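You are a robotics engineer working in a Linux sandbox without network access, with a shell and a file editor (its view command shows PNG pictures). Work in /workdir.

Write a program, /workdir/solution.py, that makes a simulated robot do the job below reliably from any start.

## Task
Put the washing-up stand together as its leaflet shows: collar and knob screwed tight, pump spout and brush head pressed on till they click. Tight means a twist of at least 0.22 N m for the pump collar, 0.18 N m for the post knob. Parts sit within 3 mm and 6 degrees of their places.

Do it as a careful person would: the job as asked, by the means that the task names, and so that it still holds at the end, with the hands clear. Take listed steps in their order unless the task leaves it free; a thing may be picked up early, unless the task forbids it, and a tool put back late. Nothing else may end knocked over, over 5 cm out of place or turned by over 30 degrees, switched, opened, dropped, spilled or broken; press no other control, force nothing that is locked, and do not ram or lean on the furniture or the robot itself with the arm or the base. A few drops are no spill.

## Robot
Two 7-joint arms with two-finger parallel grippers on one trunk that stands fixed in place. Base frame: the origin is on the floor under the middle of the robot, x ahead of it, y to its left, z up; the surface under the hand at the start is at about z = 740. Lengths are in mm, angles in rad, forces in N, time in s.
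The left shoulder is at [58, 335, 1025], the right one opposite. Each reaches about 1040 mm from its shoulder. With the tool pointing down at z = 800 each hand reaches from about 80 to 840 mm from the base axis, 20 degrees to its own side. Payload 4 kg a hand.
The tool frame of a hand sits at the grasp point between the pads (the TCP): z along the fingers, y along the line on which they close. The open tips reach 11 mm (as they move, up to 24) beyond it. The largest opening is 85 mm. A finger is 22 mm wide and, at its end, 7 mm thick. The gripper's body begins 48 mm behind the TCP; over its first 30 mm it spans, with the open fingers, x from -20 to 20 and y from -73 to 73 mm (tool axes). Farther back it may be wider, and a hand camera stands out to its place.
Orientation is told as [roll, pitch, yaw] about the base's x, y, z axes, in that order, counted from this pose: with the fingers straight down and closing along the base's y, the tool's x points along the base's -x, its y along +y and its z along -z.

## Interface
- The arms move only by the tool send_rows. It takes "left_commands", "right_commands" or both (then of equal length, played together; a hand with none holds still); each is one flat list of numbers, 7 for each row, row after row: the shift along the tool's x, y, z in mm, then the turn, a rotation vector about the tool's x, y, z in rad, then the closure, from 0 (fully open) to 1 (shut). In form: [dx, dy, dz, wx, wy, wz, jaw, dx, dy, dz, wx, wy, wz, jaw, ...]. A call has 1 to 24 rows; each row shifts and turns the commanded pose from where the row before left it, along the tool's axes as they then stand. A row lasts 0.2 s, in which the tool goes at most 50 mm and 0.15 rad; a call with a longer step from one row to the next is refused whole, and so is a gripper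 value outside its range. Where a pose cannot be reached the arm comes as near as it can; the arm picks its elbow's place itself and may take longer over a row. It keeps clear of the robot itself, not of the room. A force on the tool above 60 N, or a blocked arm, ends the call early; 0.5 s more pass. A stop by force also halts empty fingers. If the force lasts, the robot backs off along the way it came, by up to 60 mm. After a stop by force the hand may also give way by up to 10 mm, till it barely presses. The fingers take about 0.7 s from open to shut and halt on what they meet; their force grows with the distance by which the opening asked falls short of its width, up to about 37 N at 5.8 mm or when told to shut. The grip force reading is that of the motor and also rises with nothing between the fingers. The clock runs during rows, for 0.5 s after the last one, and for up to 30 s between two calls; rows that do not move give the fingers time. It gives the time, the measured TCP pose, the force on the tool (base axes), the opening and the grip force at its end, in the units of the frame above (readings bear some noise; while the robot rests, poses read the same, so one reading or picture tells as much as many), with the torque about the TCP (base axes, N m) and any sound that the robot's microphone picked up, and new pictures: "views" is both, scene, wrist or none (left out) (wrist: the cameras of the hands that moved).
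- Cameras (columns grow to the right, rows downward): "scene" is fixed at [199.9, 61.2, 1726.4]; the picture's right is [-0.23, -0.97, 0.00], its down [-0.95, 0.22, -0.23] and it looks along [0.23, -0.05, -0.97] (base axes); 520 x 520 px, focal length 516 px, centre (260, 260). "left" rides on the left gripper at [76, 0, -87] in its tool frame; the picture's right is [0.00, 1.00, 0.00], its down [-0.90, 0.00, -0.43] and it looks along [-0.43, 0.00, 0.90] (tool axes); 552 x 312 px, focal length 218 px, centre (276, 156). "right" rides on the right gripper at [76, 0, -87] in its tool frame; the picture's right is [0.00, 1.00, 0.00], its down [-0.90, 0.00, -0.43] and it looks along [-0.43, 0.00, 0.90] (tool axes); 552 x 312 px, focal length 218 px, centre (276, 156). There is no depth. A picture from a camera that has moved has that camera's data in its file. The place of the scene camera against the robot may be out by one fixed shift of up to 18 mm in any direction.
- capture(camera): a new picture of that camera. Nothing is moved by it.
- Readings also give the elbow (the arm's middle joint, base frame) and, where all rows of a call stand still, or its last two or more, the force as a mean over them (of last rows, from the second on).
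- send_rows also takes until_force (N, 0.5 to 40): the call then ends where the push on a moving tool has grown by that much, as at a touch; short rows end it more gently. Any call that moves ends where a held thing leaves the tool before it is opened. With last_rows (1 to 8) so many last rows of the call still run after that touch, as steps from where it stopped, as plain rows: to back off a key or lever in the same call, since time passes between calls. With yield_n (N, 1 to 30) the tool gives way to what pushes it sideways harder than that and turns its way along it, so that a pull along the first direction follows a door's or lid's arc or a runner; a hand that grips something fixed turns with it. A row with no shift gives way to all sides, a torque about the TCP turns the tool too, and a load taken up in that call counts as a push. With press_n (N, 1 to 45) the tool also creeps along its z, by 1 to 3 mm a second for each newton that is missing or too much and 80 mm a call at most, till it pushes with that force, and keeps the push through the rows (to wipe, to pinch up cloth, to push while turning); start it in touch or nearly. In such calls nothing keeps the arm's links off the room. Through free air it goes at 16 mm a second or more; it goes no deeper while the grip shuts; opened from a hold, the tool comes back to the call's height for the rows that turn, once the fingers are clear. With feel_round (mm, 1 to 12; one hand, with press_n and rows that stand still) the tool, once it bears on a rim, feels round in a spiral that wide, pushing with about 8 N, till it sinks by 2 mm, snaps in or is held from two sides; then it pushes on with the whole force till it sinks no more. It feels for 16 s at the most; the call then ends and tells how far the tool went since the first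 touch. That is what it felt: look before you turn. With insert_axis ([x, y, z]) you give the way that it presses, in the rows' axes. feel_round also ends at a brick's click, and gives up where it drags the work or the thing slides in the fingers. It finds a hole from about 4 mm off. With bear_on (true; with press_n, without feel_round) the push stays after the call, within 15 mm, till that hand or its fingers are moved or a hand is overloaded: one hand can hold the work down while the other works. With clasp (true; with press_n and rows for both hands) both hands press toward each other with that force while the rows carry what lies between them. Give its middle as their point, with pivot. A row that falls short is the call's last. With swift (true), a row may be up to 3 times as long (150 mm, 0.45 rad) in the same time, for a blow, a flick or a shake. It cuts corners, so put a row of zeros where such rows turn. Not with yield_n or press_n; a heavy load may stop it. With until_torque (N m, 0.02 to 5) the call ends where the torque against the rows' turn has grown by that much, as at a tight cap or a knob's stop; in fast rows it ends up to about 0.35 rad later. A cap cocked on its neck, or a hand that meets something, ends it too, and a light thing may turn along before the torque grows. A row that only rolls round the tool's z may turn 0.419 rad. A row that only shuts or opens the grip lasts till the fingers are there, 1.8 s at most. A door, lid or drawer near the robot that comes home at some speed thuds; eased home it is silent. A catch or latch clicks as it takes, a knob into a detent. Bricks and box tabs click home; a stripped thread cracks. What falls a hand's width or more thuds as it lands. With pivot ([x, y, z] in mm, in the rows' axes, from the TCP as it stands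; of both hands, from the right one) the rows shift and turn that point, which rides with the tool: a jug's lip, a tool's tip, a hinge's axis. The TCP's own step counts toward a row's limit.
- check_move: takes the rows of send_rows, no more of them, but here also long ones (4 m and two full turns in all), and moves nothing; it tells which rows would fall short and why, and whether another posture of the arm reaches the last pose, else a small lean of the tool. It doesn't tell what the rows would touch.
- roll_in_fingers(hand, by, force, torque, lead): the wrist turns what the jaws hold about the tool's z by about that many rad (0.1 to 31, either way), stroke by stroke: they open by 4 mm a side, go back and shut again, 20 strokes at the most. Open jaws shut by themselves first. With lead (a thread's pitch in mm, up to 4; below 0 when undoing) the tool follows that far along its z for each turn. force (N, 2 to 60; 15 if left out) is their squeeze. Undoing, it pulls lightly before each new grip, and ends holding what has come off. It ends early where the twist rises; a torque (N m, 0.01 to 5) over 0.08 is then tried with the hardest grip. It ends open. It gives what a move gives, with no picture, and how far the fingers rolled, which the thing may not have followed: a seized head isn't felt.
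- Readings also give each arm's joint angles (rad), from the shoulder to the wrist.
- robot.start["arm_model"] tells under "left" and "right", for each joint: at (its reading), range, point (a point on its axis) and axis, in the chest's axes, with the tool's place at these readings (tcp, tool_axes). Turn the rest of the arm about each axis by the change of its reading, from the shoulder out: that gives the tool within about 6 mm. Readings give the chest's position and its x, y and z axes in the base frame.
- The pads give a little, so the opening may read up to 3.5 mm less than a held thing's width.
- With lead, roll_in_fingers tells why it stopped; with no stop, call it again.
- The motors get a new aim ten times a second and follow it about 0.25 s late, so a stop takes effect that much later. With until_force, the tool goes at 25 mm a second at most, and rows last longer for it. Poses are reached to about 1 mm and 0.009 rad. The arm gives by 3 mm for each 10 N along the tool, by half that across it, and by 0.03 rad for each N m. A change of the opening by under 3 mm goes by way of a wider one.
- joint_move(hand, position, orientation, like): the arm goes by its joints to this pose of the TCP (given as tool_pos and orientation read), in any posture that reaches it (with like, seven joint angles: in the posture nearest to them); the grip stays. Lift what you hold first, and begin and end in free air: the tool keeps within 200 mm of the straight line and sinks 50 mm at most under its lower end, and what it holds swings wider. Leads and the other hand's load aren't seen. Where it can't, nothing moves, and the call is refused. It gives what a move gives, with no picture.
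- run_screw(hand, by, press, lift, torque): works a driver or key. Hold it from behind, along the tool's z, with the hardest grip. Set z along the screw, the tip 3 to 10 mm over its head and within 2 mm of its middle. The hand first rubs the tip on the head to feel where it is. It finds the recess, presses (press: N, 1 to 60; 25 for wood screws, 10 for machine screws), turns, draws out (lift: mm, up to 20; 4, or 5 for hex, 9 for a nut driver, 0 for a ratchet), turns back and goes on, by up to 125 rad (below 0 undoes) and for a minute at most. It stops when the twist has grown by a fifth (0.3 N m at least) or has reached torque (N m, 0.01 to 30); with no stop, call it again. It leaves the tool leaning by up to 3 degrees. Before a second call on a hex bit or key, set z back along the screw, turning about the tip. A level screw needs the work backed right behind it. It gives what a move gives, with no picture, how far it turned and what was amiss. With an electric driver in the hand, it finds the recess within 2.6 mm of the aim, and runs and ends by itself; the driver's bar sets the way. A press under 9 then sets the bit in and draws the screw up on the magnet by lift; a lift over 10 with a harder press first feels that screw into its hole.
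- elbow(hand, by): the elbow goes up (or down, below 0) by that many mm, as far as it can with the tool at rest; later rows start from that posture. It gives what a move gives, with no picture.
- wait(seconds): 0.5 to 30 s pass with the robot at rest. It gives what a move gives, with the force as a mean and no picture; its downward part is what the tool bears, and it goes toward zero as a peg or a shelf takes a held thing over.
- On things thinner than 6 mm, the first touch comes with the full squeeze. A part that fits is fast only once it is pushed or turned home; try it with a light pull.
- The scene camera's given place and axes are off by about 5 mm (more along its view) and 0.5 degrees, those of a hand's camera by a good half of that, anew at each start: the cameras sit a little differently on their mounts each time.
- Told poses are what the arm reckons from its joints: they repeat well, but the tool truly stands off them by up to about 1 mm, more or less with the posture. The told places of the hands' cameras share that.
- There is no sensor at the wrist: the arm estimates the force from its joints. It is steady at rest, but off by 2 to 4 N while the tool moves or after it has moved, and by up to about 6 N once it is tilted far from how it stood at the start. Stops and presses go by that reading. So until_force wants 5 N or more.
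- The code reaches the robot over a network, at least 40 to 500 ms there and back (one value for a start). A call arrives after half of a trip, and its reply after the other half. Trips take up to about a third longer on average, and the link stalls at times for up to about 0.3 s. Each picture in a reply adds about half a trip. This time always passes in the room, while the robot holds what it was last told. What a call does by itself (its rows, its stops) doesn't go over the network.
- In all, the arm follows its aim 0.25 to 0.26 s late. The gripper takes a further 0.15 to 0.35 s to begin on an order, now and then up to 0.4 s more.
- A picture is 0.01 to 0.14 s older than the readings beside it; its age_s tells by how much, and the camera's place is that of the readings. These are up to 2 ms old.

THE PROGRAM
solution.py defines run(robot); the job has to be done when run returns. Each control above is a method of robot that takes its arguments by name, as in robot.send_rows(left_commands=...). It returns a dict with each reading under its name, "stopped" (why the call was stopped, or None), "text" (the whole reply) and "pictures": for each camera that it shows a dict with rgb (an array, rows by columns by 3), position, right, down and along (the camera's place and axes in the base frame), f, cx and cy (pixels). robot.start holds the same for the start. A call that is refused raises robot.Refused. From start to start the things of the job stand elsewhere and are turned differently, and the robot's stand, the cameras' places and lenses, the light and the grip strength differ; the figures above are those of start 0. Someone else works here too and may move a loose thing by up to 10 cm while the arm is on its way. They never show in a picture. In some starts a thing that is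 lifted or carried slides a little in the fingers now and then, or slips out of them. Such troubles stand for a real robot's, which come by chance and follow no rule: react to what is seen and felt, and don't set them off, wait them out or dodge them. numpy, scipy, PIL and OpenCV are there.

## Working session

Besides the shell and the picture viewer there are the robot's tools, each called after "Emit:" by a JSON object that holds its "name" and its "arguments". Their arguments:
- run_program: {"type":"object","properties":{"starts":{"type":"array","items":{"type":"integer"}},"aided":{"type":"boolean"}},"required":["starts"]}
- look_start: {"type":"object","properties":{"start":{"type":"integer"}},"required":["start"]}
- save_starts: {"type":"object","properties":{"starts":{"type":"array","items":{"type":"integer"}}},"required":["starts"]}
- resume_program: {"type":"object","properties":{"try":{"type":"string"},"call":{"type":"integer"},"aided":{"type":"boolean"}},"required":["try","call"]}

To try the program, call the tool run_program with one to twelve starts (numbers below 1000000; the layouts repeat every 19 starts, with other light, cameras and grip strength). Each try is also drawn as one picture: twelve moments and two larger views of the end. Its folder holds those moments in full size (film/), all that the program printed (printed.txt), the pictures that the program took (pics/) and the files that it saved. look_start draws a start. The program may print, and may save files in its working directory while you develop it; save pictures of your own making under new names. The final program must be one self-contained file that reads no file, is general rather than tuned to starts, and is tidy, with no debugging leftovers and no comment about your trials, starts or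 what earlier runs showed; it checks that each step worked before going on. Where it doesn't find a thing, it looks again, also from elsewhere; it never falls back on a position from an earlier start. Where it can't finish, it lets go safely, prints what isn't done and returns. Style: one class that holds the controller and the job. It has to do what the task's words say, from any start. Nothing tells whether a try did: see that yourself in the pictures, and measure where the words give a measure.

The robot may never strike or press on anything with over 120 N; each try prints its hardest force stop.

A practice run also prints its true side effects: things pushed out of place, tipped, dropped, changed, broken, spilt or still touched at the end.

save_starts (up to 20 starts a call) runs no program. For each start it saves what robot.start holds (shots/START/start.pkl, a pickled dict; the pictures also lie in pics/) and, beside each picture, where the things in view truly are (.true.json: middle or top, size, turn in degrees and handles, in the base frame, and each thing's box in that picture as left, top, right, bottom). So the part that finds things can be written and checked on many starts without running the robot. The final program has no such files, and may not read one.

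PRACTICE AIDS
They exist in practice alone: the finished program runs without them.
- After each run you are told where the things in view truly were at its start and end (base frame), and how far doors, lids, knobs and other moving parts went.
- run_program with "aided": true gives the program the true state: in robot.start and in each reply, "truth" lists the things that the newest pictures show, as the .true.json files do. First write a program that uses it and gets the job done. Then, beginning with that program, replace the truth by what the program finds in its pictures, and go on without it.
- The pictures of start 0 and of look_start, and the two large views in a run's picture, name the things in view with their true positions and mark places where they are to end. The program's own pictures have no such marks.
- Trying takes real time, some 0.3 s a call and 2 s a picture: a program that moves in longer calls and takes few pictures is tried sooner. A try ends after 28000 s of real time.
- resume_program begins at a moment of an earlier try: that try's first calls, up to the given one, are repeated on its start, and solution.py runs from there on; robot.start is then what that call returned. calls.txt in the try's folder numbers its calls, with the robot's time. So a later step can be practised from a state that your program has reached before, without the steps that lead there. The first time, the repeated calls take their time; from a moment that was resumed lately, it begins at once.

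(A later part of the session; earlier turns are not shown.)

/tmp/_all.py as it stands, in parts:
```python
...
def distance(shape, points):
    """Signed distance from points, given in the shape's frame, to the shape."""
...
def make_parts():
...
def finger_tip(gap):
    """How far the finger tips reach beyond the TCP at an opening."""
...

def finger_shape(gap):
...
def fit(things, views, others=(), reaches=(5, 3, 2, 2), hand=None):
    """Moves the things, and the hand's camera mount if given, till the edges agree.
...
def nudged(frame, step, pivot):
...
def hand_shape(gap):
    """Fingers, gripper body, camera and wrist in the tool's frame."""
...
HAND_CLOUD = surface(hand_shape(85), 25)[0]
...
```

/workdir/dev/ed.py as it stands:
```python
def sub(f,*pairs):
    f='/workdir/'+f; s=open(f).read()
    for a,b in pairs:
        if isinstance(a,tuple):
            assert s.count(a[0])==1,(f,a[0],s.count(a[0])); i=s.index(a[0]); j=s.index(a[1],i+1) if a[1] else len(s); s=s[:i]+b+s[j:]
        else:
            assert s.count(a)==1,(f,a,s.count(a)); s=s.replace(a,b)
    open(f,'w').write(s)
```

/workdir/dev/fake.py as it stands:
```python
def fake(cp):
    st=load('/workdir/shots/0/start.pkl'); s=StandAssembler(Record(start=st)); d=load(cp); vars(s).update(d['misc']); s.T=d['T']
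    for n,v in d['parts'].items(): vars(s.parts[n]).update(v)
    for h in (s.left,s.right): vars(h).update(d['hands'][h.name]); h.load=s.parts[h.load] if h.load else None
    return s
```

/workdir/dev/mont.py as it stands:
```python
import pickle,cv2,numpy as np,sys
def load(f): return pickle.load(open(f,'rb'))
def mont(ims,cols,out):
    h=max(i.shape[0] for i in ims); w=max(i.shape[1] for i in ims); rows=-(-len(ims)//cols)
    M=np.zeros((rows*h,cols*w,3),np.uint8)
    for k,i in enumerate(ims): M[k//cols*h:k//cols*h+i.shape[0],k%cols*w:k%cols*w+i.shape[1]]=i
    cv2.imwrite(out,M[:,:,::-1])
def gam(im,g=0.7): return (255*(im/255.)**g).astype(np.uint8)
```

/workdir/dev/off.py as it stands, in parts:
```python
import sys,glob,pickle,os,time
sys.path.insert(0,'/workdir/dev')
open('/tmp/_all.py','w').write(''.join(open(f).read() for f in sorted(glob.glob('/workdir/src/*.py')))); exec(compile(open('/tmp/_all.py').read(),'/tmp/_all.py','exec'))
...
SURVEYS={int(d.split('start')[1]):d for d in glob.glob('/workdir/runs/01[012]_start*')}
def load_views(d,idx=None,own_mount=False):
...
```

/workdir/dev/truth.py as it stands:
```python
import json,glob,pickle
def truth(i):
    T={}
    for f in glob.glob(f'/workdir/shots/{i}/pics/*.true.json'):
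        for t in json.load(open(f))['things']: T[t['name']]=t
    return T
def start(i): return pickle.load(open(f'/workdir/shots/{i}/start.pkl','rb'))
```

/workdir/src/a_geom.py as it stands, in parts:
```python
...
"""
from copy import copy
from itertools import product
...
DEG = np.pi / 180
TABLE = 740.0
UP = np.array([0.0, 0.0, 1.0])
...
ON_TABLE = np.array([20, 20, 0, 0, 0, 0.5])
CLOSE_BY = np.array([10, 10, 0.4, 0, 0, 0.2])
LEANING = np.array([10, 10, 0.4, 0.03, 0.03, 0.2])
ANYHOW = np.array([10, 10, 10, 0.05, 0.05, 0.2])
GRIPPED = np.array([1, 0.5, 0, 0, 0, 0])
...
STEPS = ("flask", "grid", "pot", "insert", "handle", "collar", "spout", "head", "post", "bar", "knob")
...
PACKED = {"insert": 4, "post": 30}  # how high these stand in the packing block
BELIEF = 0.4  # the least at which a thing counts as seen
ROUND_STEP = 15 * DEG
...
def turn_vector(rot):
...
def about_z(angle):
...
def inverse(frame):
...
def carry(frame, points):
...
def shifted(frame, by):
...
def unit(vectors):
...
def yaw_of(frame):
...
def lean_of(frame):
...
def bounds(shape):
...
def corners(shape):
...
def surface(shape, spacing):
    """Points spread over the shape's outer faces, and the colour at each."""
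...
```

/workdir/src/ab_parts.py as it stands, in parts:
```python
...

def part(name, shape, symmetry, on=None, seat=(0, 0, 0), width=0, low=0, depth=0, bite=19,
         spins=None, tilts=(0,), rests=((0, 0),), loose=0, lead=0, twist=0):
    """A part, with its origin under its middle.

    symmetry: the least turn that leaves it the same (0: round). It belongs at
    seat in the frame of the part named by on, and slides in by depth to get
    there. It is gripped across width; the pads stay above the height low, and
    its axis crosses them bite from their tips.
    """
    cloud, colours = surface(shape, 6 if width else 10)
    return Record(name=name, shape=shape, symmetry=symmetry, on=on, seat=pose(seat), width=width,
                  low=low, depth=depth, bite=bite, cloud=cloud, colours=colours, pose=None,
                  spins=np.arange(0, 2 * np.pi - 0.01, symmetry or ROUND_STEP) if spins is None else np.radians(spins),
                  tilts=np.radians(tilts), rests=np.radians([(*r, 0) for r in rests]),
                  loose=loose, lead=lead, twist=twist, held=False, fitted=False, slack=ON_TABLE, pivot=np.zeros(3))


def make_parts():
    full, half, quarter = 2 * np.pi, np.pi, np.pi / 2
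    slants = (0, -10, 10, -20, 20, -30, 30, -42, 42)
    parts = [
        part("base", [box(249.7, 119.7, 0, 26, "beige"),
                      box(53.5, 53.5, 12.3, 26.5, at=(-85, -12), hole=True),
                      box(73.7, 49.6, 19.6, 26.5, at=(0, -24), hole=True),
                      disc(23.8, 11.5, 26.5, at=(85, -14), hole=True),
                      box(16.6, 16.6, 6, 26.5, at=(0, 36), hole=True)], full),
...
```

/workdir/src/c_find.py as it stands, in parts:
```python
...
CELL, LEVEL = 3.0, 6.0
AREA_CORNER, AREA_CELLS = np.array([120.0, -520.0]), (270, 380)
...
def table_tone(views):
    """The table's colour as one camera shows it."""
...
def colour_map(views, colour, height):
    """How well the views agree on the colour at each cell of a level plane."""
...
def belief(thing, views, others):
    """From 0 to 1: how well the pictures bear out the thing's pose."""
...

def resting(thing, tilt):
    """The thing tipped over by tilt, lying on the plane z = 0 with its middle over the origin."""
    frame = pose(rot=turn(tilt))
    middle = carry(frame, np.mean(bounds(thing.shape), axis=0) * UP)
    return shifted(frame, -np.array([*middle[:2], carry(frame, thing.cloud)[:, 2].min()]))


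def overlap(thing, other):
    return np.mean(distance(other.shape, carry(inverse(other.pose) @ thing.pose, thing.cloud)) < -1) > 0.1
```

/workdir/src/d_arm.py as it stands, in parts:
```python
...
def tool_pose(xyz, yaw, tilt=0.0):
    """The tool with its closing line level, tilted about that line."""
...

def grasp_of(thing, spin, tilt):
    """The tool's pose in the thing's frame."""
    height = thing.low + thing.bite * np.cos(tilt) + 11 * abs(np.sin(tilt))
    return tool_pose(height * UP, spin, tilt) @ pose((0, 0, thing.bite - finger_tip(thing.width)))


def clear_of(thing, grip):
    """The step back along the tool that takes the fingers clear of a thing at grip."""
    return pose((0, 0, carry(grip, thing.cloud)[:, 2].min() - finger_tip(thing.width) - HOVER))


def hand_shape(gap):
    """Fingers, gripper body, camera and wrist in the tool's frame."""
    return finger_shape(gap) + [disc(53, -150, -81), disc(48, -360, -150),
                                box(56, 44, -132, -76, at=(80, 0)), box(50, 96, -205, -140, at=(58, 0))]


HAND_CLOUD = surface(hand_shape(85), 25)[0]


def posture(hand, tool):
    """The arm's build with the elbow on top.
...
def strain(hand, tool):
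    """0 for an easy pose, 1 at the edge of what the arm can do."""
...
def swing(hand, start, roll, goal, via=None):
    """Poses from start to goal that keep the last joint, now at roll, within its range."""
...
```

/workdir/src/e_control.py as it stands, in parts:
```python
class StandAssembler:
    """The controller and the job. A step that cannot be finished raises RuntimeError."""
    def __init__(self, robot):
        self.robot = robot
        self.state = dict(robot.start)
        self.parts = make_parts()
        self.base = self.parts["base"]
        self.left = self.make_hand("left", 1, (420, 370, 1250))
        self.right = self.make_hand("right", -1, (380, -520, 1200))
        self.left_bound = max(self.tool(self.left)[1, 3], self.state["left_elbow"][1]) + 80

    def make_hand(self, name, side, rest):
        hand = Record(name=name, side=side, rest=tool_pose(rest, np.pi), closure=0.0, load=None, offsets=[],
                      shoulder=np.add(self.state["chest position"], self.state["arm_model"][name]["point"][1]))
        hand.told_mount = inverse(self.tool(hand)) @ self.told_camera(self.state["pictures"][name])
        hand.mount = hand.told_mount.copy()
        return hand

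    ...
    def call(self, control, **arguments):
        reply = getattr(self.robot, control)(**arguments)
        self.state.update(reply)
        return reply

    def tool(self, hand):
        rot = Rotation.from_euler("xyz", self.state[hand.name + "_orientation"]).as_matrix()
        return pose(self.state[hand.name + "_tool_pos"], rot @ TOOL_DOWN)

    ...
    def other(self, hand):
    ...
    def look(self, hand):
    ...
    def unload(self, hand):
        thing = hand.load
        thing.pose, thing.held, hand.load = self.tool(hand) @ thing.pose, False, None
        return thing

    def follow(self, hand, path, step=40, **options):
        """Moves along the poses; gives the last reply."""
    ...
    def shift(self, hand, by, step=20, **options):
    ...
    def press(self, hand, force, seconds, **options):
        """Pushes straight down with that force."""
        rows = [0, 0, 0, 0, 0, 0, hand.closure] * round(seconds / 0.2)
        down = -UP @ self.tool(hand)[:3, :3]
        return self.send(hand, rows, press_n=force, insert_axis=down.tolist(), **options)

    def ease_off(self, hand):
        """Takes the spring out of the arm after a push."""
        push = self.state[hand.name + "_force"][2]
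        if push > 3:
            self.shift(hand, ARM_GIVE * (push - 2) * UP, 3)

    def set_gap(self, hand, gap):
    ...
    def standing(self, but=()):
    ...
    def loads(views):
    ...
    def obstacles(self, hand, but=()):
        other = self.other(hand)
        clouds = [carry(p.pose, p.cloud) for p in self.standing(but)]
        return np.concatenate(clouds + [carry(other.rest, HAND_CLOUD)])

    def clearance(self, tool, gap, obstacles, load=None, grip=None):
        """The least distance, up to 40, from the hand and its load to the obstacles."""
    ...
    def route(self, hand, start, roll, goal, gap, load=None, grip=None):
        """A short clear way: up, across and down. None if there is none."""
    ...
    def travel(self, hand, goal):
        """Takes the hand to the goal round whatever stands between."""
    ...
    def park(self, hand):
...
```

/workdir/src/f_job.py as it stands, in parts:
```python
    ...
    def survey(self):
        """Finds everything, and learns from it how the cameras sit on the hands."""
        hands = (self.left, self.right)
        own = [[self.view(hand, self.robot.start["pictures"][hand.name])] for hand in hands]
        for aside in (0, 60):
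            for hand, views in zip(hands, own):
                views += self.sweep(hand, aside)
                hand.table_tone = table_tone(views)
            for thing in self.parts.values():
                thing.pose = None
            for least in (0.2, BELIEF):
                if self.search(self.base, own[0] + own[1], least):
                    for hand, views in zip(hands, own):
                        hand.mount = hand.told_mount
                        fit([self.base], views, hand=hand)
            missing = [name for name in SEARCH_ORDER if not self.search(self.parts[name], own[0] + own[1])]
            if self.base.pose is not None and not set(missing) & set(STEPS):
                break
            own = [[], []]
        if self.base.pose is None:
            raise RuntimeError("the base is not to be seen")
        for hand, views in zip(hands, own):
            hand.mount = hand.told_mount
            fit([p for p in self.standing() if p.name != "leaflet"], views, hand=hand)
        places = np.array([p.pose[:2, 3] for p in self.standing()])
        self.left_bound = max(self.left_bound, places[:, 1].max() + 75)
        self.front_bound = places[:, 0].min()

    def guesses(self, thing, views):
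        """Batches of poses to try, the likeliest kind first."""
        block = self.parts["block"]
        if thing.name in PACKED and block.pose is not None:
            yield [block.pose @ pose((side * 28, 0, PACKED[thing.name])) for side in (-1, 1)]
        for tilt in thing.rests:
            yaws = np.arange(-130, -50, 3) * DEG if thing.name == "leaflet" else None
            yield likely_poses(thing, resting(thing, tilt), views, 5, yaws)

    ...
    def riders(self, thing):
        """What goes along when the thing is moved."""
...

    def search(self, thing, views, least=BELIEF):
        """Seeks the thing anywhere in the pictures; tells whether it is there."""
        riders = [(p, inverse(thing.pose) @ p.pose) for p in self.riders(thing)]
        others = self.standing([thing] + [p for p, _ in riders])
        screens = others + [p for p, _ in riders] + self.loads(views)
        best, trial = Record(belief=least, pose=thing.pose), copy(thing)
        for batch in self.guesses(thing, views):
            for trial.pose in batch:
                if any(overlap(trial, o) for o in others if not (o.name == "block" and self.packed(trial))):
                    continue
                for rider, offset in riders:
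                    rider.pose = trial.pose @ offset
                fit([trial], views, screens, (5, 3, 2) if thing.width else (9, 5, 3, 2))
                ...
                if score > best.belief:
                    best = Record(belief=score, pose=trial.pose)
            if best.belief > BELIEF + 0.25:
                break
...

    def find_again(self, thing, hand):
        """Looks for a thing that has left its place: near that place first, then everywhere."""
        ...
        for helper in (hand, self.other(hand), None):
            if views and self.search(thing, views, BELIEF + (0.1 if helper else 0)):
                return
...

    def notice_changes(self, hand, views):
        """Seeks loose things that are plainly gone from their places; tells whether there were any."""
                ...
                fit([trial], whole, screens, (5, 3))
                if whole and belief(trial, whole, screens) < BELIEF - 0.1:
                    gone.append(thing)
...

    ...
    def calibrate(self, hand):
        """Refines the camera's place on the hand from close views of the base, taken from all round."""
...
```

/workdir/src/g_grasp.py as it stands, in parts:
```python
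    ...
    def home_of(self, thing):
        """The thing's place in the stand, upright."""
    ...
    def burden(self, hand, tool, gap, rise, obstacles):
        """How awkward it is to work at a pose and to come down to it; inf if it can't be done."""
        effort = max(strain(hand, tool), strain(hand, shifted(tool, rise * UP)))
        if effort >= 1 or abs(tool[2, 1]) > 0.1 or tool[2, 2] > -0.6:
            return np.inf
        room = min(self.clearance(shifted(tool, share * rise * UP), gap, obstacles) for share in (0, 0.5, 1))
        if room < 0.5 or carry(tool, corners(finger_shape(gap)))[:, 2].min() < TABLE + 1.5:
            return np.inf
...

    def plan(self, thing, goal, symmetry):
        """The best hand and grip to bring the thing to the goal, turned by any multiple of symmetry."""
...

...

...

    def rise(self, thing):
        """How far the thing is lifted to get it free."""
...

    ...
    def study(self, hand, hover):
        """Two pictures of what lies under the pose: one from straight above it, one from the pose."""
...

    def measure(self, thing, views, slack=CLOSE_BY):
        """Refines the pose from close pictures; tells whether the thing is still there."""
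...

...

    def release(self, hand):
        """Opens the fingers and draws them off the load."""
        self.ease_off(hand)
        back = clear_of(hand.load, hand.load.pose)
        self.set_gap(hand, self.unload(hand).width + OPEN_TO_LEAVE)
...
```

View /workdir/pics/m.png

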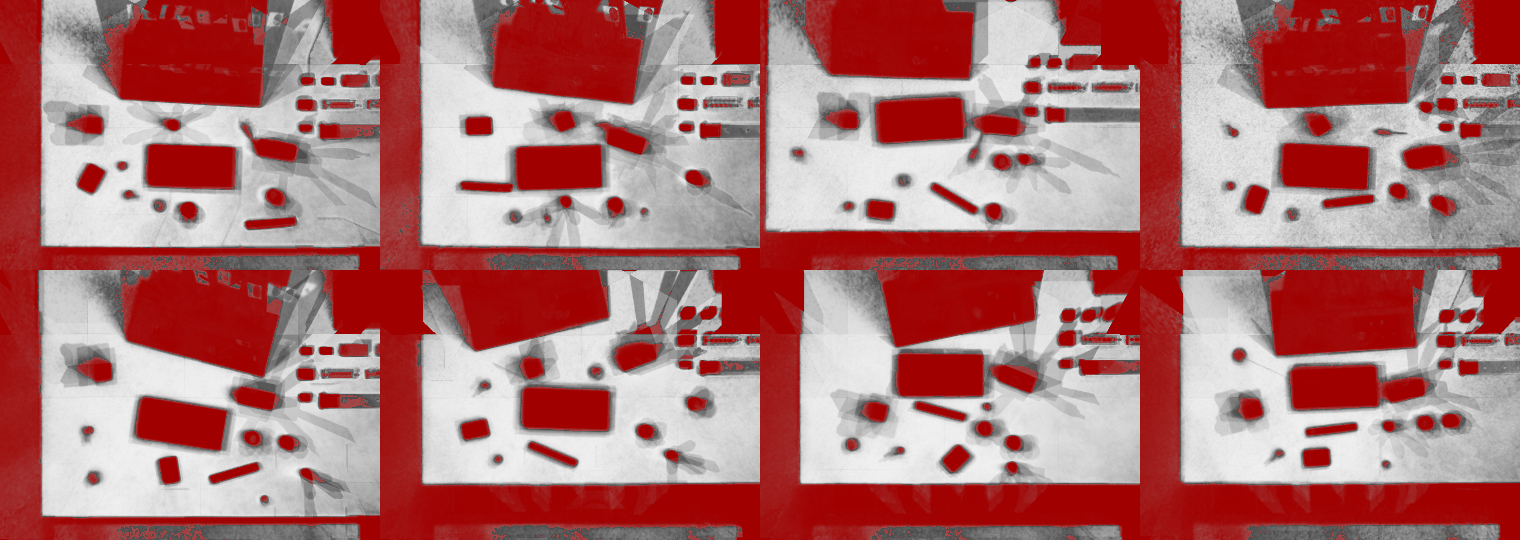

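```bash
cd /workdir && python3 - <<'E'
import sys; sys.path.insert(0,'/workdir/dev')
from ed import sub
sub('src/a_geom.py',
(('ANYHOW = np','STEPS = '),'''SEATED = np.array([1.5, 1.5, 0, 0, 0, 0.05])
ANYHOW = np.array([10, 10, 10, 0.05, 0.05, 0.2])
GRIPPED = np.array([1, 0.5, 0, 0, 0, 0.1])
SLID = np.array([5, 0.3, 5, 0, 0.1, 0.1])
SWAYING = np.array([0, 0, 0, 0.01, 0.015, 0])  # added for tall parts

'''),
(('BELIEF = 0.4','\n\n\n# ---'),'''SEEN, SURE, CLEARLY_BETTER = 0.4, 0.7, 0.08  # on the scale of belief, 0 to 1
ROUND_STEP = 15 * DEG  # how finely the ways round a round part are tried
OPEN_TO_TAKE, OPEN_TO_LEAVE = 24, 14  # the opening beyond a part's width
HOVER = 22
ARM_GIVE = 0.3  # mm for each N along the tool
LIGHT_PUSH = 8
STROKE = 2.4  # the wrist's turn between two grips when screwing
NEAR_ENOUGH, SQUARE_ENOUGH = 3, 6 * DEG'''))
sub('src/ab_parts.py',
(('def part(','def make_parts'),'''def part(name, shape, symmetry, on=None, seat=(0, 0, 0), width=0, low=0, depth=0, bite=19,
         spins=None, tilts=(0,), rests=((0, 0),), loose=0, lead=0, twist=0):
    """A part, with its origin under its middle.

    symmetry: the least turn that leaves it the same (0: round). It belongs at
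    seat in the frame of the part named by on, and goes in by depth to get
    there; the last of that way, loose, is pressed or, given a lead and a
    twist, screwed. It is gripped across width; the pads stay above the height
    low, and its axis crosses them bite from their tips. rests: the ways in
    which it can lie on the table, as turns in degrees.
    """
    cloud, colours = surface(shape, 6 if width else 10)
    turns = np.arange(0, 2 * np.pi - 0.01, symmetry or ROUND_STEP)
    return Record(name=name, shape=shape, cloud=cloud, colours=colours, symmetry=symmetry, on=on, seat=pose(seat),
                  turns=[pose(rot=about_z(angle)) for angle in turns], flat=0 < symmetry < 2 * np.pi,
                  width=width, low=low, depth=depth, bite=bite, loose=loose, lead=lead, twist=twist,
                  spins=turns if spins is None else np.radians(spins), tilts=np.radians(tilts),
                  rests=np.radians([(*rest, 0) for rest in rests]), sway=SWAYING * (low > 50),
                  pose=None, held=False, fitted=False, slack=ON_TABLE, pivot=np.zeros(3))


'''))
sub('src/c_find.py',
('def resting(','''def refined(thing, views, others, slack):
    """The pose near the thing's present one that suits the pictures best, and the belief in it."""
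    starts = [(np.zeros(3), (3, 2, 2))]
    if slack.max() > 4:
        starts.append((np.zeros(3), (7, 4, 2, 2)))
        starts += [(side * axis, (4, 3, 2)) for axis in np.eye(3)[slack[:3] > 4] for side in (-6, 6)]
    best, trial = Record(belief=-1), copy(thing)
    for k, (offset, reaches) in enumerate(starts):
        trial.slack, trial.pose = slack, shifted(thing.pose, offset)
        fit([trial], views, others, reaches)
        score = belief(trial, views, others)
        if score > best.belief + 0.01:
            best = Record(belief=score, pose=trial.pose)
        if k and best.belief > SURE:
            break
    return best


def resting('''),
('def overlap(','''def footprint(things):
    """The cells of the table that lie under the things."""
    cells = np.zeros(AREA_CELLS, np.uint8)
    for thing in things:
        spots = (carry(thing.pose, thing.cloud)[:, :2] - AREA_CORNER) / CELL
        cv2.fillConvexPoly(cells, cv2.convexHull(spots[:, ::-1].round().astype(np.int32)), 1)
    return cells > 0


def overlap('''))
sub('src/d_arm.py',
(('def grasp_of','def clear_of'),'''def grasp_of(thing, spin, tilt):
    """The tool's pose in the thing's frame, drawn back as far as the table demands."""
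    height = thing.low + thing.bite * np.cos(tilt) + 11 * abs(np.sin(tilt))
    grasp = tool_pose(height * UP, spin, tilt) @ pose((0, 0, thing.bite - finger_tip(thing.width)))
    tool = thing.pose @ grasp
    lowest = tool[2, 3] + finger_tip(thing.width) * tool[2, 2] - 11.5 * abs(tool[2, 0])
    return grasp @ pose((0, 0, max(0, TABLE + 2.2 - lowest) / min(tool[2, 2], -0.5)))


def squared_up(thing, tool, grasp):
    """The thing's pose in the tool's frame once the pads have closed on it, and the point that they hold."""
    grip = inverse(tool) @ thing.pose
    side = grasp[:3, 1] if thing.flat else unit(grip[1, :3] * [1, 1, 0])
    pivot = carry(grasp, (0, 0, finger_tip(thing.width) - thing.bite)) * UP
    step = np.r_[0, -carry(grip, pivot)[1], 0, np.cross(grip[:3, :3] @ side, (0, 1, 0))]
    return nudged(grip, step, pivot), pivot


'''))
sub('src/e_control.py',
('closure=0.0, load=None, offsets=[],','closure=0.0, load=None, tare=0.0,'),
('''        self.state.update(reply)
''','''        self.state.update(reply)
        heard = reply["text"].partition("heard:")[2].partition("\\n")[0]
        snap, pop = max(heard.rfind("snap"), heard.rfind("click")), heard.rfind("pop")
        self.clicked = self.clicked if snap == pop else snap > pop
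'''),
('''        self.base = self.parts["base"]
''','''        self.base = self.parts["base"]
        self.clicked = False  # whether a catch was last heard to take rather than to let go
        self.bare = np.zeros(AREA_CELLS, bool)  # where the table holds nothing foreign to the kit
'''),
('press_n=force,','press_n=force + hand.tare,'),
('push = self.state[hand.name + "_force"][2]','push = self.state[hand.name + "_force"][2] - hand.tare'),
)
sub('src/f_job.py',
(('''        for hand, views in zip(hands, own):
            hand.mount = hand.told_mount
            fit([p for''','    def guesses'),'''        for hand, views in zip(hands, own):
            fit([copy(p) for p in self.standing() if p.name != "leaflet"], views, (), (3, 2, 2), hand)
        self.left_bound = max(self.left_bound, max(p.pose[1, 3] for p in self.standing()) + 75)
        self.bare = ndimage.binary_dilation(footprint([p for p in self.standing() if p.width]), iterations=8)
        self.bare |= ndimage.median_filter(colour_map(own[0] + own[1], "table", TABLE), 3) > 0.12

'''),
('(0.2, BELIEF)','(0.2, SEEN)'),('least=BELIEF','least=SEEN'),('BELIEF + 0.25','SURE'),('BELIEF + (0.1 if helper else 0)','SEEN + (0.15 if helper else 0.05)'),('BELIEF - 0.1','SEEN - 0.1'))
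sub('src/g_grasp.py',
(('    def plan(','    def rise'),'''    def plan(self, thing, goal, turns, tilts, rise):
        """The best hand and grip to bring the thing down by rise to the goal, with any one of the turns."""
        obstacles = {hand.name: self.obstacles(hand, [thing]) for hand in (self.left, self.right)}
        known, best = {}, Record(cost=np.inf)

        def burden(hand, tool, gap, lift):
            key = (hand.name, gap, *tool.round(2).ravel())
            if key not in known:
                known[key] = self.burden(hand, tool, gap, lift, obstacles[hand.name])
            return known[key]

        for hand, tilt, spin in product((self.left, self.right), tilts, thing.spins):
            grasp = grasp_of(thing, spin, tilt)
            start = thing.pose @ grasp
            cost = burden(hand, start, thing.width + OPEN_TO_TAKE, self.rise(thing)) + 4 * abs(tilt)
            for turned in turns if cost < best.cost else ():
                end = goal @ turned @ grasp
                total = (cost + burden(hand, end, thing.width + OPEN_TO_LEAVE, rise)
                         + 0.1 * abs(posture(hand, start).roll - posture(hand, end).roll))
                if total < best.cost:
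                    best = Record(cost=total, hand=hand, grasp=grasp, goal=goal, turned=turned)
        return best if best.cost < np.inf else None

    def plan_home(self, thing):
        return self.plan(thing, self.home_of(thing), thing.turns, thing.tilts, thing.depth + HOVER)

    def free_spots(self, thing):
        """Places on the table with room for the thing, the roomiest first."""
        room = CELL * ndimage.distance_transform_edt(self.bare & ~footprint(self.standing([thing])))
        x, y = AREA_CORNER[:, None, None] + CELL * np.indices(AREA_CELLS)
        room *= (abs(x - 430) < 150) & (abs(y - 30) < 300)
        spots = []
        while len(spots) < 8 and room.max() > np.ptp(thing.cloud, axis=0).max() / 2 + 5:
            spots.append(np.array([x.flat[room.argmax()], y.flat[room.argmax()], TABLE]))
            room *= np.hypot(x - spots[-1][0], y - spots[-1][1]) > 70
        return spots

    def plan_detour(self, thing):
        """A way to set the thing down elsewhere, turned or stood up, so that it can be brought home from there."""
        tilts = np.radians([0, -20, 20, -42, 42, -60, 60, -75, 75, -90, 90])
        trial, options = copy(thing), []
        for spot, tilt in product(self.free_spots(thing), thing.rests):
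            rest = resting(thing, tilt)
            turns = [pose(rot=about_z(yaw)) @ rest for yaw in np.arange(12) * np.pi / 6]
            for choice in [[turned] for turned in turns] if tilt.any() else [turns]:
                trial.pose = pose(spot) @ choice[0]
                onward = self.plan_home(trial)
                there = onward and self.plan(thing, pose(spot), choice, tilts, HOVER)
                if there:
                    there.cost += onward.cost
                    options.append(there)
        return min(options, key=lambda option: option.cost, default=None)

'''),
(('    def measure(','    def release'),'''    def measure(self, thing, views, *slacks):
        """Refines the pose from close pictures; tells whether the thing is still there.

        Of several slacks, a later one counts only if it explains the pictures clearly better.
        """
        others, best = self.standing([thing]) + self.loads(views), Record(belief=SEEN, pose=None)
        shows_turn = thing.symmetry and not thing.flat if thing.held else thing.symmetry or lean_of(thing.pose) > 0.5
        for slack in slacks:
            found = refined(thing, views, others, slack * [1, 1, 1, 1, 1, bool(shows_turn)])
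            if found.belief > best.belief + CLEARLY_BETTER:
                best = found
        if best.pose is None:
            return False
        for rider in self.riders(thing):
            rider.pose = best.pose @ inverse(thing.pose) @ rider.pose
        thing.pose = best.pose
        return True

    def take(self, thing, hand, grasp):
        """Grips the thing and lifts it; tells whether that worked."""
        opening = min(85, thing.width + OPEN_TO_TAKE)
        back = clear_of(thing, inverse(grasp))
        self.set_gap(hand, opening)
        views = self.study(hand, thing.pose @ grasp @ back)
        if self.notice_changes(hand, views):
            return False
        if not self.measure(thing, views, CLOSE_BY, *[LEANING] * bool(thing.pose[2, 3] > TABLE + 3)):
            raise LookupError(thing.name)
        tool, rise = thing.pose @ grasp, self.rise(thing)
        if not self.follow(hand, [tool @ back, tool], 5, until_force=9)["stopped"]:
            self.set_gap(hand, 0)
            view, gripped = self.look(hand), copy(thing)
            gripped.held, (gripped.pose, gripped.pivot) = True, squared_up(thing, view.tool, grasp)
            if abs(self.gap(hand) - thing.width) < 4 and self.measure(gripped, [view], GRIPPED + thing.sway):
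                thing.pose, thing.pivot, thing.held, hand.load = gripped.pose, gripped.pivot, True, thing
                self.shift(hand, rise * UP, 10)
                return True
            self.set_gap(hand, opening)
        self.follow(hand, [tool @ back], 10)
        return False

    def check_grip(self, hand, views):
        """Measures anew how the load sits between the fingers."""
        self.measure(hand.load, views, GRIPPED + hand.load.sway, SLID)
        hand.tare = float(np.clip(self.state[hand.name + "_force"][2], -5, 5))

    def set_down(self, hand, place):
        """Puts the load on the table at that pose."""
        thing = hand.load
        self.travel(hand, shifted(place, HOVER * UP) @ inverse(thing.pose))
        self.check_grip(hand, [self.look(hand)])
        self.follow(hand, [shifted(place, 3 * UP) @ inverse(thing.pose)], 5, until_force=9)
        self.press(hand, 6, 1.2)
        self.release(hand)

'''),
('''        self.ease_off(hand)
        back = clear_of''','''        if not hand.load.loose:
            self.ease_off(hand)
        back = clear_of'''))
sub('src/e_control.py',('''thing.pose, thing.held, hand.load = self.tool(hand) @ thing.pose, False, None''','''thing.pose, thing.pivot, thing.held, hand.load = self.tool(hand) @ thing.pose, np.zeros(3), False, None'''))
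E
cat > src/h_fit.py <<'E'
    # ------------------------------------------------------------- fitting

    def standing_proud(self, hand):
        """How far the load stands above its place."""
        return (self.tool(hand) @ hand.load.pose)[2, 3] - self.home_of(hand.load)[2, 3]

    def aim(self, hand, turned, height):
        """The tool's pose that holds the load so high above its place."""
        return shifted(self.home_of(hand.load) @ turned, height * UP) @ inverse(hand.load.pose)

    def measure_place(self, thing, views):
        """Measures the stand, and the part of it that the thing goes on; tells whether they are there."""
        host = self.parts[thing.on]
        seen = self.measure(self.base, views, CLOSE_BY * [1, 1, 0, 1, 1, 1])
        return host is not self.base and self.measure(host, views, SEATED + host.sway) or seen

    def line_up(self, hand, turned):
        """Brings the load to just above the mouth of its place."""
        thing = hand.load
        for _ in range(4):
            views = self.study(hand, self.aim(hand, turned, thing.depth + HOVER))
            self.check_grip(hand, views)
            if self.notice_changes(hand, views):
                continue
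            if not self.measure_place(thing, views):
                self.find_again(self.base, hand)
                continue
            for height in (8, 2.5):
                self.follow(hand, [self.aim(hand, turned, thing.depth + height)], 6)
            return
        raise RuntimeError(f"the place for the {thing.name} is not to be made out")

    def sink(self, hand, till):
        """Lowers the load with a light push, feeling round where it catches; tells whether it got there."""
        catches = 0
        while catches < 2:
            before = self.standing_proud(hand)
            self.press(hand, LIGHT_PUSH, np.clip((before - till) / 7 + 1.2, 1.2, 3))
            if self.standing_proud(hand) > max(till, before - 6):
                before = self.standing_proud(hand)
                self.press(hand, LIGHT_PUSH, 1, feel_round=3)
                catches += 1 if self.standing_proud(hand) < before - 1.5 else 2
            if self.standing_proud(hand) <= till:
                return self.standing_proud(hand) > -4
        return False

    def seat(self, hand, turned):
        """Slides the load into its place as far as it goes with a light push."""
        thing = hand.load
        self.clicked = False
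        for _ in range(4):
            self.line_up(hand, turned)
            if thing.depth > 50:
                self.follow(hand, [self.aim(hand, turned, 32)], 5, until_force=9)
            if self.sink(hand, thing.loose + 2.5) or self.clicked:
                return
            self.ease_off(hand)
            self.shift(hand, (thing.depth + HOVER - self.standing_proud(hand)) * UP, 8)
        raise RuntimeError(f"the {thing.name} does not go into its place")

    def click(self, hand):
        """Presses the load on till it clicks: first in the grip, then with the finger tips on its top."""
        thing, grip = hand.load, hand.load.pose
        for force in (13, 17):
            if not self.clicked:
                self.press(hand, force, 1.6)
        self.release(hand)
        if not self.clicked:
            above = self.tool(hand)
            self.set_gap(hand, 0)
            self.follow(hand, [thing.pose @ inverse(grip)], 5, until_force=8)
            for force in (20, 30, 40):
                if not self.clicked:
                    self.press(hand, force, 1.4)
            self.follow(hand, [above], 10)
            self.set_gap(hand, 60)
        return self.clicked

    def wrist_room(self, hand, spot):
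        """The widest span of the wrist's roll in which the hand, standing at the spot, is clear."""
        rolls = np.pi + STROKE * np.linspace(-0.5, 0.5, 13)
        heading, obstacles = posture(hand, self.tool(hand)).heading, self.obstacles(hand)
        gap = hand.load.width + OPEN_TO_TAKE
        spans, count = ndimage.label([self.clearance(tool_pose(spot, heading + roll), gap, obstacles) > 1
                                      for roll in rolls])
        free = rolls[spans == 1 + np.bincount(spans)[1:].argmax()] if count else []
        return (free[0], free[-1]) if len(free) > 2 else self.roll(hand) + np.array([-0.2, 0.2])

    def screw(self, hand):
        """Turns the load down its thread, stroke by stroke, till it has twice resisted more than its twist."""
        self.ease_off(hand)
        grip = hand.load.pose
        lowest = (self.home_of(hand.load) @ inverse(grip))[2, 3]
        axis = self.home_of(hand.load)[:2, 3]
        end, begin = self.wrist_room(hand, (*axis, lowest))
        thing, stops, rolled = self.unload(hand), 0, 0
        while stops < 2 and rolled < 4 * np.pi * thing.loose / thing.lead:
            stroke = float(np.clip(self.roll(hand) - end, 0.3, 0.8 if stops else STROKE))
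            reply = self.call("roll_in_fingers", hand=hand.name, by=stroke, force=60, lead=thing.lead,
                              torque=thing.twist * (1.6 if stops else 1.35))
            stops, rolled = stops + ("twist" in str(reply["stopped"])), rolled + stroke
            hand.closure = 1 - self.gap(hand) / 85
            spot = (*axis, max(lowest, self.tool(hand)[2, 3]))
            start = tool_pose(spot, posture(hand, tool_pose(spot, 0)).heading + begin)
            self.follow(hand, swing(hand, self.tool(hand), self.roll(hand), start))
        self.follow(hand, [self.tool(hand) @ clear_of(thing, grip)], 12)
        return stops > 0

    def in_place(self, thing, hand, turned):
        """Looks at the thing from two sides; tells whether it sits where it belongs."""
        thing.pose = self.home_of(thing) @ turned
        views = self.study(hand, self.tool(hand))
        self.measure_place(thing, views)
        thing.pose = self.home_of(thing) @ turned
        if not self.measure(thing, views, SEATED + thing.sway, ANYHOW):
            raise LookupError(thing.name)
        offset = inverse(self.home_of(thing) @ turned) @ thing.pose
        middle = np.mean(bounds(thing.shape), axis=0)
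        askew = np.linalg.norm(turn_vector(offset)) if thing.symmetry else lean_of(offset)
        return np.linalg.norm(carry(offset, middle) - middle) < NEAR_ENOUGH and askew < SQUARE_ENOUGH

    def fasten(self, hand):
        """Makes the seated load fast in the way that it needs, and lets go; tells whether it is fast."""
        if hand.load.twist:
            return self.screw(hand)
        if hand.load.loose:
            return self.click(hand)
        self.release(hand)
        return True

    # ----------------------------------------------------------------- job

    def mount(self, thing):
        """Fetches one part and fixes it in its place."""
        if thing.pose is None:
            raise RuntimeError(f"the {thing.name} is not to be seen")
        for _ in range(8):
            direct = self.plan_home(thing)
            plan = direct or self.plan_detour(thing)
            if plan is None:
                raise RuntimeError(f"neither hand can bring the {thing.name} to its place")
            hand = plan.hand
            try:
                if not self.take(thing, hand, plan.grasp):
                    continue
                if not direct:
                    self.set_down(hand, plan.goal @ plan.turned)
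                    continue
                self.seat(hand, plan.turned)
                fast = self.fasten(hand)
                if self.in_place(thing, hand, plan.turned) and fast:
                    thing.fitted = True
                    return
                if thing.twist or thing.loose and fast:
                    raise RuntimeError(f"the {thing.name} is on, but not {'straight' if fast else 'tight'}")
            except LookupError:
                self.find_again(thing, hand)
        raise RuntimeError(f"the {thing.name} does not stay in its place")

    def withdraw(self, hand):
        """Puts down what the hand still holds and takes the hand clear."""
        thing = hand.load
        for spot in self.free_spots(thing) if thing else ():
            place = pose(spot, about_z(yaw_of(self.tool(hand) @ thing.pose))) @ resting(thing, np.zeros(3))
            with suppress(RuntimeError, LookupError):
                if hand.load and strain(hand, place @ inverse(thing.pose)) < 1:
                    self.set_down(hand, place)
        with suppress(RuntimeError, LookupError):
            self.park(hand)

    def run(self):
        try:
            self.survey()
            for hand in (self.right, self.left):
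                self.calibrate(hand)
            for name in STEPS:
                self.mount(self.parts[name])
            print("The stand is assembled.")
        except (RuntimeError, self.robot.Refused) as trouble:
            print(f"Stopped: {trouble}. Not done:", ", ".join(n for n in STEPS if not self.parts[n].fitted))
        for hand in (self.left, self.right):
            self.withdraw(hand)


def run(robot):
    StandAssembler(robot).run()
E
cat > /tmp/t.py <<'E'
exec(open('/workdir/dev/off.py').read())
exec(open('/workdir/dev/fake.py').read())
gt=load('dev/gt.pkl'); print(type(gt[25]), list(gt[25])[:5] if isinstance(gt[25],dict) else len(gt[25]))
s=fake('runs/018_start25/cp_pot.pkl')
vs,hands=load_views(SURVEYS[25])
for h in hands.values(): h.table_tone=table_tone([v for v in vs if v.hand is h])
s.bare=colour_map(vs,'table',TABLE)>.12
t=s.parts['insert']; t0=time.time(); print(s.free_spots(t)); p=s.plan_detour(t); print(p.cost,p.hand.name,p.goal[:3,3],p.turned[:3,2],180-lean_of(p.grasp)/DEG,time.time()-t0)
E
python3 /tmp/t.py
```

```text
<class 'dict'> ['poses', 'mounts', 'T']
[array([549., 230., 740.]), array([282., 299., 740.]), array([288., -46., 740.]), array([ 573., -217.,  740.]), array([552., -49., 740.]), array([ 402., -148.,  740.])]
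17.43336062327917 right [ 573. -217.  740.] [ 0.5  -0.86  0.14] 89.99999999999999 12.535962343215942
```

```bash
cd /workdir && python3 - <<'E'
import sys; sys.path.insert(0,'/workdir/dev')
from ed import sub
sub('src/a_geom.py',('from copy import copy','from contextlib import suppress\nfrom copy import copy'))
sub('src/f_job.py',
(('        self.left_bound = max(self.left_bound, max(','    def guesses'),'''        self.map_table(own[0] + own[1])

    def map_table(self, views):
        """Notes where the table is bare but for the parts, and takes all else for low things in the way."""
        parts, kit = (ndimage.binary_dilation(footprint(things), np.ones((3, 3)), 8)
                      for things in ([p for p in self.standing() if p.width], self.standing()))
        self.bare = parts | (ndimage.median_filter(colour_map(views, "table", TABLE), 5) > 0.12)
        cells = 2 * np.argwhere((ndimage.binary_dilation(self.bare, iterations=8) & ~self.bare & ~kit)[::2, ::2])
        self.foreign = np.column_stack([AREA_CORNER + CELL * cells, np.full(len(cells), TABLE + 22)])
        self.left_bound = max(self.left_bound, max(p.pose[1, 3] for p in self.standing()) + 75)

'''))
sub('src/e_control.py',
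('''        self.bare = np.zeros(AREA_CELLS, bool)  # where the table holds nothing foreign to the kit
''','''        self.bare, self.foreign = np.zeros(AREA_CELLS, bool), np.zeros((0, 3))
'''),
('clouds + [carry(other.rest, HAND_CLOUD)]','clouds + [self.foreign, carry(other.rest, HAND_CLOUD)]'))
sub('src/g_grasp.py',('corners(finger_shape(gap))','corners(hand_shape(gap))'))
E
cat > dev/plans.py <<'E'
exec(open('/workdir/dev/off.py').read())
gt=load('/workdir/dev/gt.pkl'); st0=load('/workdir/shots/0/start.pkl')
def scene(st):
    s=StandAssembler(Record(start=st0)); vs,hands=load_views(SURVEYS[st])
    for h in hands.values(): h.mount=gt[st]['mounts'][h.name]; h.table_tone=table_tone([v for v in vs if v.hand is h])
    for n,p in gt[st]['poses'].items(): s.parts[n].pose=p
    s.map_table(vs); return s
def dry(s,t,verbose=False):
    out=[]
    for k in range(3):
        d=s.plan_home(t); p=d or s.plan_detour(t)
        if not p: out.append('NONE'); break
        h=p.hand; g=inverse(p.grasp); a=t.pose@p.grasp; b=shifted(p.goal@p.turned@p.grasp,((t.depth if d else 0)+HOVER)*UP); hov=a@clear_of(t,g)
        r1=s.route(h,h.rest,posture(h,h.rest).roll,hov,t.width+24); a2=shifted(a,s.rise(t)*UP); r2=s.route(h,a2,posture(h,a2).roll,b,t.width,t,g)
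        tilt=round(180-lean_of(p.grasp)/DEG); w=''
        if d and t.twist:
            h.load=t; t.held=True; s.tool=lambda hh: b; w=np.ptp(s.wrist_room(h,(p.goal@p.grasp)[:3,3])); w='' if w>2.39 else f' span{w:.1f}'; h.load=None; t.held=False
        if p.cost>8 or not d or not r1 or not r2 or w or verbose: out.append(f"{'' if d else 'detour'+str(p.goal[:2,3])}{h.name[0]}{p.cost:.0f}/{tilt}{'' if r1 else ' NOROUTE1'}{'' if r2 else ' NOROUTE2'}{w}")
        t.pose=p.goal@p.turned
        if d: break
    return out
if __name__=='__main__':
  for st in map(int,sys.argv[1:]):
    s=scene(st); line=[]
    for n in STEPS:
        o=dry(s,s.parts[n]); s.parts[n].fitted=True
        if o: line.append(n+':'+','.join(o))
    print(st,len(s.foreign),*line,flush=True)
E
export OMP_NUM_THREADS=1; (python3 dev/plans.py $(seq 19 28) & python3 dev/plans.py $(seq 29 37); wait) 2>&1 | sort
```

```text
19 2317 insert:l8/20
20 2283
21 2597 insert:l8/20 bar:detour[ 345. -130.]l17/20
22 2357 insert:r9/20 knob:r4/0 NOROUTE1 NOROUTE2
23 2341 grid:r6/0 NOROUTE1 insert:l8/20
24 2234 insert:l8/20
25 2573 insert:detour[579. 329.]l18/75,r9/42
26 2423 grid:NONE insert:l12/42
27 2380 grid:r9/0 insert:l8/20
28 2541 bar:NONE knob:l6/0 span0.4
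29 2689
30 2408 insert:l9/20
31 2323 grid:r10/0 insert:l9/20
32 2535 insert:r11/42 spout:l10/0
33 2377 head:detour[ 435. -199.]r4/0
34 2493 bar:NONE knob:l6/0 span0.4
35 2496
36 2557 insert:l8/20 spout:l8/0
37 2639 insert:r15/42 bar:r14/0
```

```bash
cd /workdir && cat > /tmp/t.py <<'E'
__name__='x'
exec(open('/workdir/dev/plans.py').read())
ims=[]
for st in (21,22,23,26,28,33,34,37):
    s=scene(st); im=np.dstack([s.bare*200]*3).astype(np.uint8); im[footprint(s.standing())]=(0,0,255)
    c=((s.foreign[:,:2]-AREA_CORNER)/CELL).astype(int); 
    for a,b in c: im[a:a+2,b:b+2]=(255,0,0)
    ims.append(im[::-1,::-1].copy())
mont(ims,4,'pics/m.png')
E
python3 /tmp/t.py
```

```text
(no output)
```

View /workdir/pics/m.png

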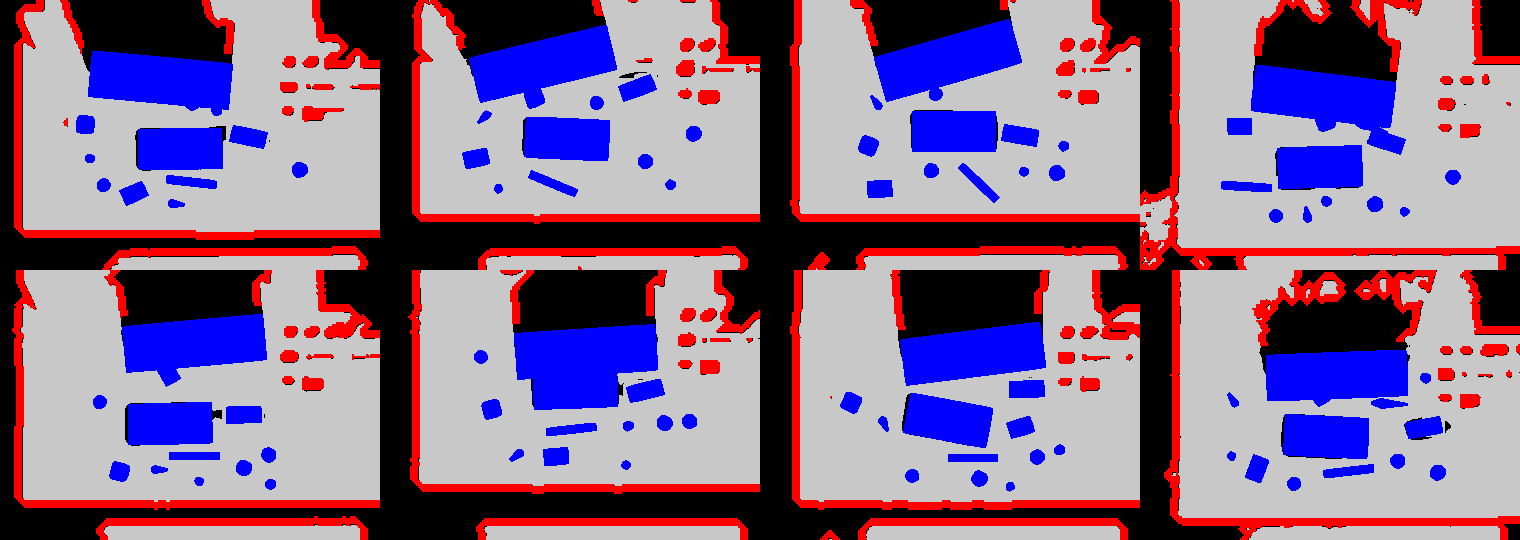

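```bash
cd /workdir && cat > /tmp/t.py <<'E'
exec(open('/workdir/dev/off.py').read())
gt=load('/workdir/dev/gt.pkl'); P=make_parts()
for st in (21,22,23,26,28,33,34,37):
    g=gt[st]; L=g['poses']['leaflet']; t=g['T']['stand leaflet']
    for n in P: P[n].pose=g['poses'][n]
    d=sorted((round(float(distance(b.shape,carry(inverse(b.pose)@a.pose,a.cloud)).min())),a.name,b.name) for a in P.values() for b in P.values() if a.name<b.name and {a.name,b.name} not in ({'block','post'},{'block','insert'}))
    print(st,L[:3,3].round(),round(yaw_of(L)/DEG),t['centre'],t['yaw'],d[:3])
E
python3 /tmp/t.py; cat dev/det2.py; grep -h 'search leaflet' runs/018*/log.txt
```

```text
21 [688. 137. 740.] -95 [783.0, 129.0, 873.0] -95.0 [(20, 'bar', 'base'), (24, 'base', 'block'), (33, 'collar', 'grid')]
22 [737. 129. 740.] -76 [828.0, 149.0, 873.0] -77.0 [(26, 'base', 'flask'), (32, 'base', 'collar'), (34, 'insert', 'post')]
23 [747.  54. 740.] -74 [836.0, 79.0, 873.0] -75.0 [(18, 'base', 'block'), (31, 'base', 'collar'), (34, 'insert', 'post')]
26 [639.  69. 740.] -97 [734.0, 56.0, 873.0] -97.0 [(21, 'bar', 'base'), (21, 'base', 'block'), (28, 'base', 'handle')]
28 [708.  35. 740.] -85 [801.0, 44.0, 873.0] -85.0 [(26, 'bar', 'base'), (30, 'bar', 'spout'), (31, 'grid', 'leaflet')]
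33 [682.  -0. 740.] -86 [778.0, 6.0, 873.0] -86.0 [(29, 'base', 'block'), (32, 'head', 'pot'), (34, 'insert', 'post')]
34 [677. -21. 740.] -83 [773.0, -8.0, 873.0] -83.0 [(20, 'bar', 'base'), (28, 'bar', 'pot'), (34, 'insert', 'post')]
37 [612.  28. 740.] -88 [706.0, 31.0, 873.0] -88.0 [(21, 'bar', 'base'), (26, 'flask', 'leaflet'), (27, 'base', 'flask')]
exec(open('/workdir/dev/off.py').read())
G=pickle.load(open('/workdir/dev/gt.pkl','rb'))
ks=[int(a) for a in sys.argv[1:]] or sorted(SURVEYS)
for k in ks:
    vs,hands=load_views(SURVEYS[k]); P=make_parts(); t0=time.time()
    for h in hands.values(): h.table_tone=table_tone([v for v in vs if v.hand is h]); h.mount=G[k]['mounts'][h.name]
    for n,p in P.items(): p.pose=G[k]['poses'][n]
    p=P['leaflet']; g=p.pose@pose((0,148.5,0)); others=[o for o in P.values() if o is not p]; res=[]
    for c in likely_poses(p,resting(p,(63*DEG,0,0)),vs,6,np.arange(-130,-50,3)*DEG):
        p.pose=c; fit([p],vs,others,reaches=(10,6,3,2))
        res.append([belief(p,vs,others)*100,*(inverse(g)@p.pose)[:3,3][[0,2]],wrap(yaw_of(p.pose)-yaw_of(g))/DEG])
    print(k,f'{time.time()-t0:.0f}s',*np.round(sorted(res)[::-1][:3]).astype(int),flush=True)
search leaflet True 0.69 at [725.26  14.53 872.54] yaw -104.4 lean 63.0 | true [751.0, 8.0, 873.0] -105.0 0
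search leaflet True 0.84 at [812.28  72.59 872.54] yaw -74.2 lean 63.0 | true [836.0, 79.0, 873.0] -75.0 0
search leaflet True 0.75 at [689.29  43.03 872.54] yaw -93.1 lean 63.0 | true [715.0, 41.0, 873.0] -93.0 0
search leaflet True 0.79 at [776.02  40.86 872.54] yaw -84.6 lean 63.0 | true [801.0, 44.0, 873.0] -85.0 0
```

```bash
cd /workdir && python3 - <<'E'
import sys; sys.path.insert(0,'/workdir/dev')
from ed import sub
sub('dev/plans.py',("    s.map_table(vs)","    s.parts['leaflet'].pose=s.parts['leaflet'].pose@pose((0,148.5,0))\n    s.map_table(vs)"),("t.width+24","p.opening"),("{p.cost:.0f}/{tilt}","{p.cost:.0f}/{tilt}/{p.opening-t.width:.0f}"))
sub('src/a_geom.py',("OPEN_TO_TAKE, OPEN_TO_LEAVE = 24, 14  # the opening beyond a part's width","OPEN_WIDE, OPEN_ENOUGH, OPEN_BARELY = 24, 14, 6  # openings beyond a part's width"))
sub('src/g_grasp.py',
('''            cost = burden(hand, start, thing.width + OPEN_TO_TAKE, self.rise(thing)) + 4 * abs(tilt)
''','''            cost, spare = min((burden(hand, start, thing.width + spare, lift) + 4 * abs(tilt) + 30 / spare, spare)
                              for spare in (OPEN_WIDE, OPEN_ENOUGH, OPEN_BARELY))
'''),
('known, best = {}, Record(cost=np.inf)','known, best, lift = {}, Record(cost=np.inf), self.rise(thing)'),
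('def burden(hand, tool, gap, lift):','def burden(hand, tool, gap, height):'),('self.burden(hand, tool, gap, lift,','self.burden(hand, tool, gap, height,'),
('key = (hand.name, gap, *','key = (hand.name, gap, height, *'),
('thing.width + OPEN_TO_LEAVE, rise','thing.width + OPEN_ENOUGH, rise'),
('grasp=grasp, goal=goal, turned=turned)','grasp=grasp, opening=thing.width + spare,\n                                  goal=goal, turned=turned)'),
('def take(self, thing, hand, grasp):','def take(self, thing, plan):'),
('        opening = min(85, thing.width + OPEN_TO_TAKE)\n','        hand, grasp, opening = plan.hand, plan.grasp, plan.opening\n'),
('''        self.set_gap(hand, opening)
        views =''','''        self.set_gap(hand, thing.width + OPEN_WIDE)
        views ='''),
('''        tool, rise = thing.pose @ grasp, self.rise(thing)
''','''        tool, rise = thing.pose @ grasp, self.rise(thing)
        if opening < self.gap(hand) - 3:
            self.set_gap(hand, opening)
'''),
('OPEN_TO_LEAVE','OPEN_ENOUGH'),
('''        effort = max(strain(hand, tool), strain(hand, shifted(tool, rise * UP)))
        if effort >= 1 or abs(tool[2, 1]) > 0.1 or tool[2, 2] > -0.6:
''','''        if abs(tool[2, 1]) > 0.14 or tool[2, 2] > -0.6:
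            return np.inf
        effort = max(strain(hand, tool), strain(hand, shifted(tool, rise * UP)))
        if effort >= 1:
'''))
sub('src/h_fit.py',('OPEN_TO_TAKE','OPEN_WIDE'),('self.take(thing, hand, plan.grasp)','self.take(thing, plan)'))
E
sed -i 's/p.cost>8/p.cost>10/' dev/plans.py
export OMP_NUM_THREADS=1; (python3 dev/plans.py $(seq 19 28) & python3 dev/plans.py $(seq 29 37); wait) 2>&1 | sort
```

```text
19 2230
20 2214
21 2552
22 2285 knob:r5/0/24 NOROUTE1 NOROUTE2
23 2277 grid:r7/0/24 NOROUTE1
24 2151
25 2496 insert:detour[366. 329.]l21/90/24,r10/30/24
26 2335 grid:NONE insert:l14/42/24
27 2294
28 2452 bar:detour[ 450. -268.]r15/20/14
29 2566
30 2339
31 2240 grid:r11/0/24
32 2489 insert:r13/42/24 spout:l11/0/24
33 2289 head:detour[ 435. -199.]r6/0/24
34 2405 bar:r11/0/6
35 2392
36 2469
37 2553 insert:r16/42/24 bar:r15/0/24
```

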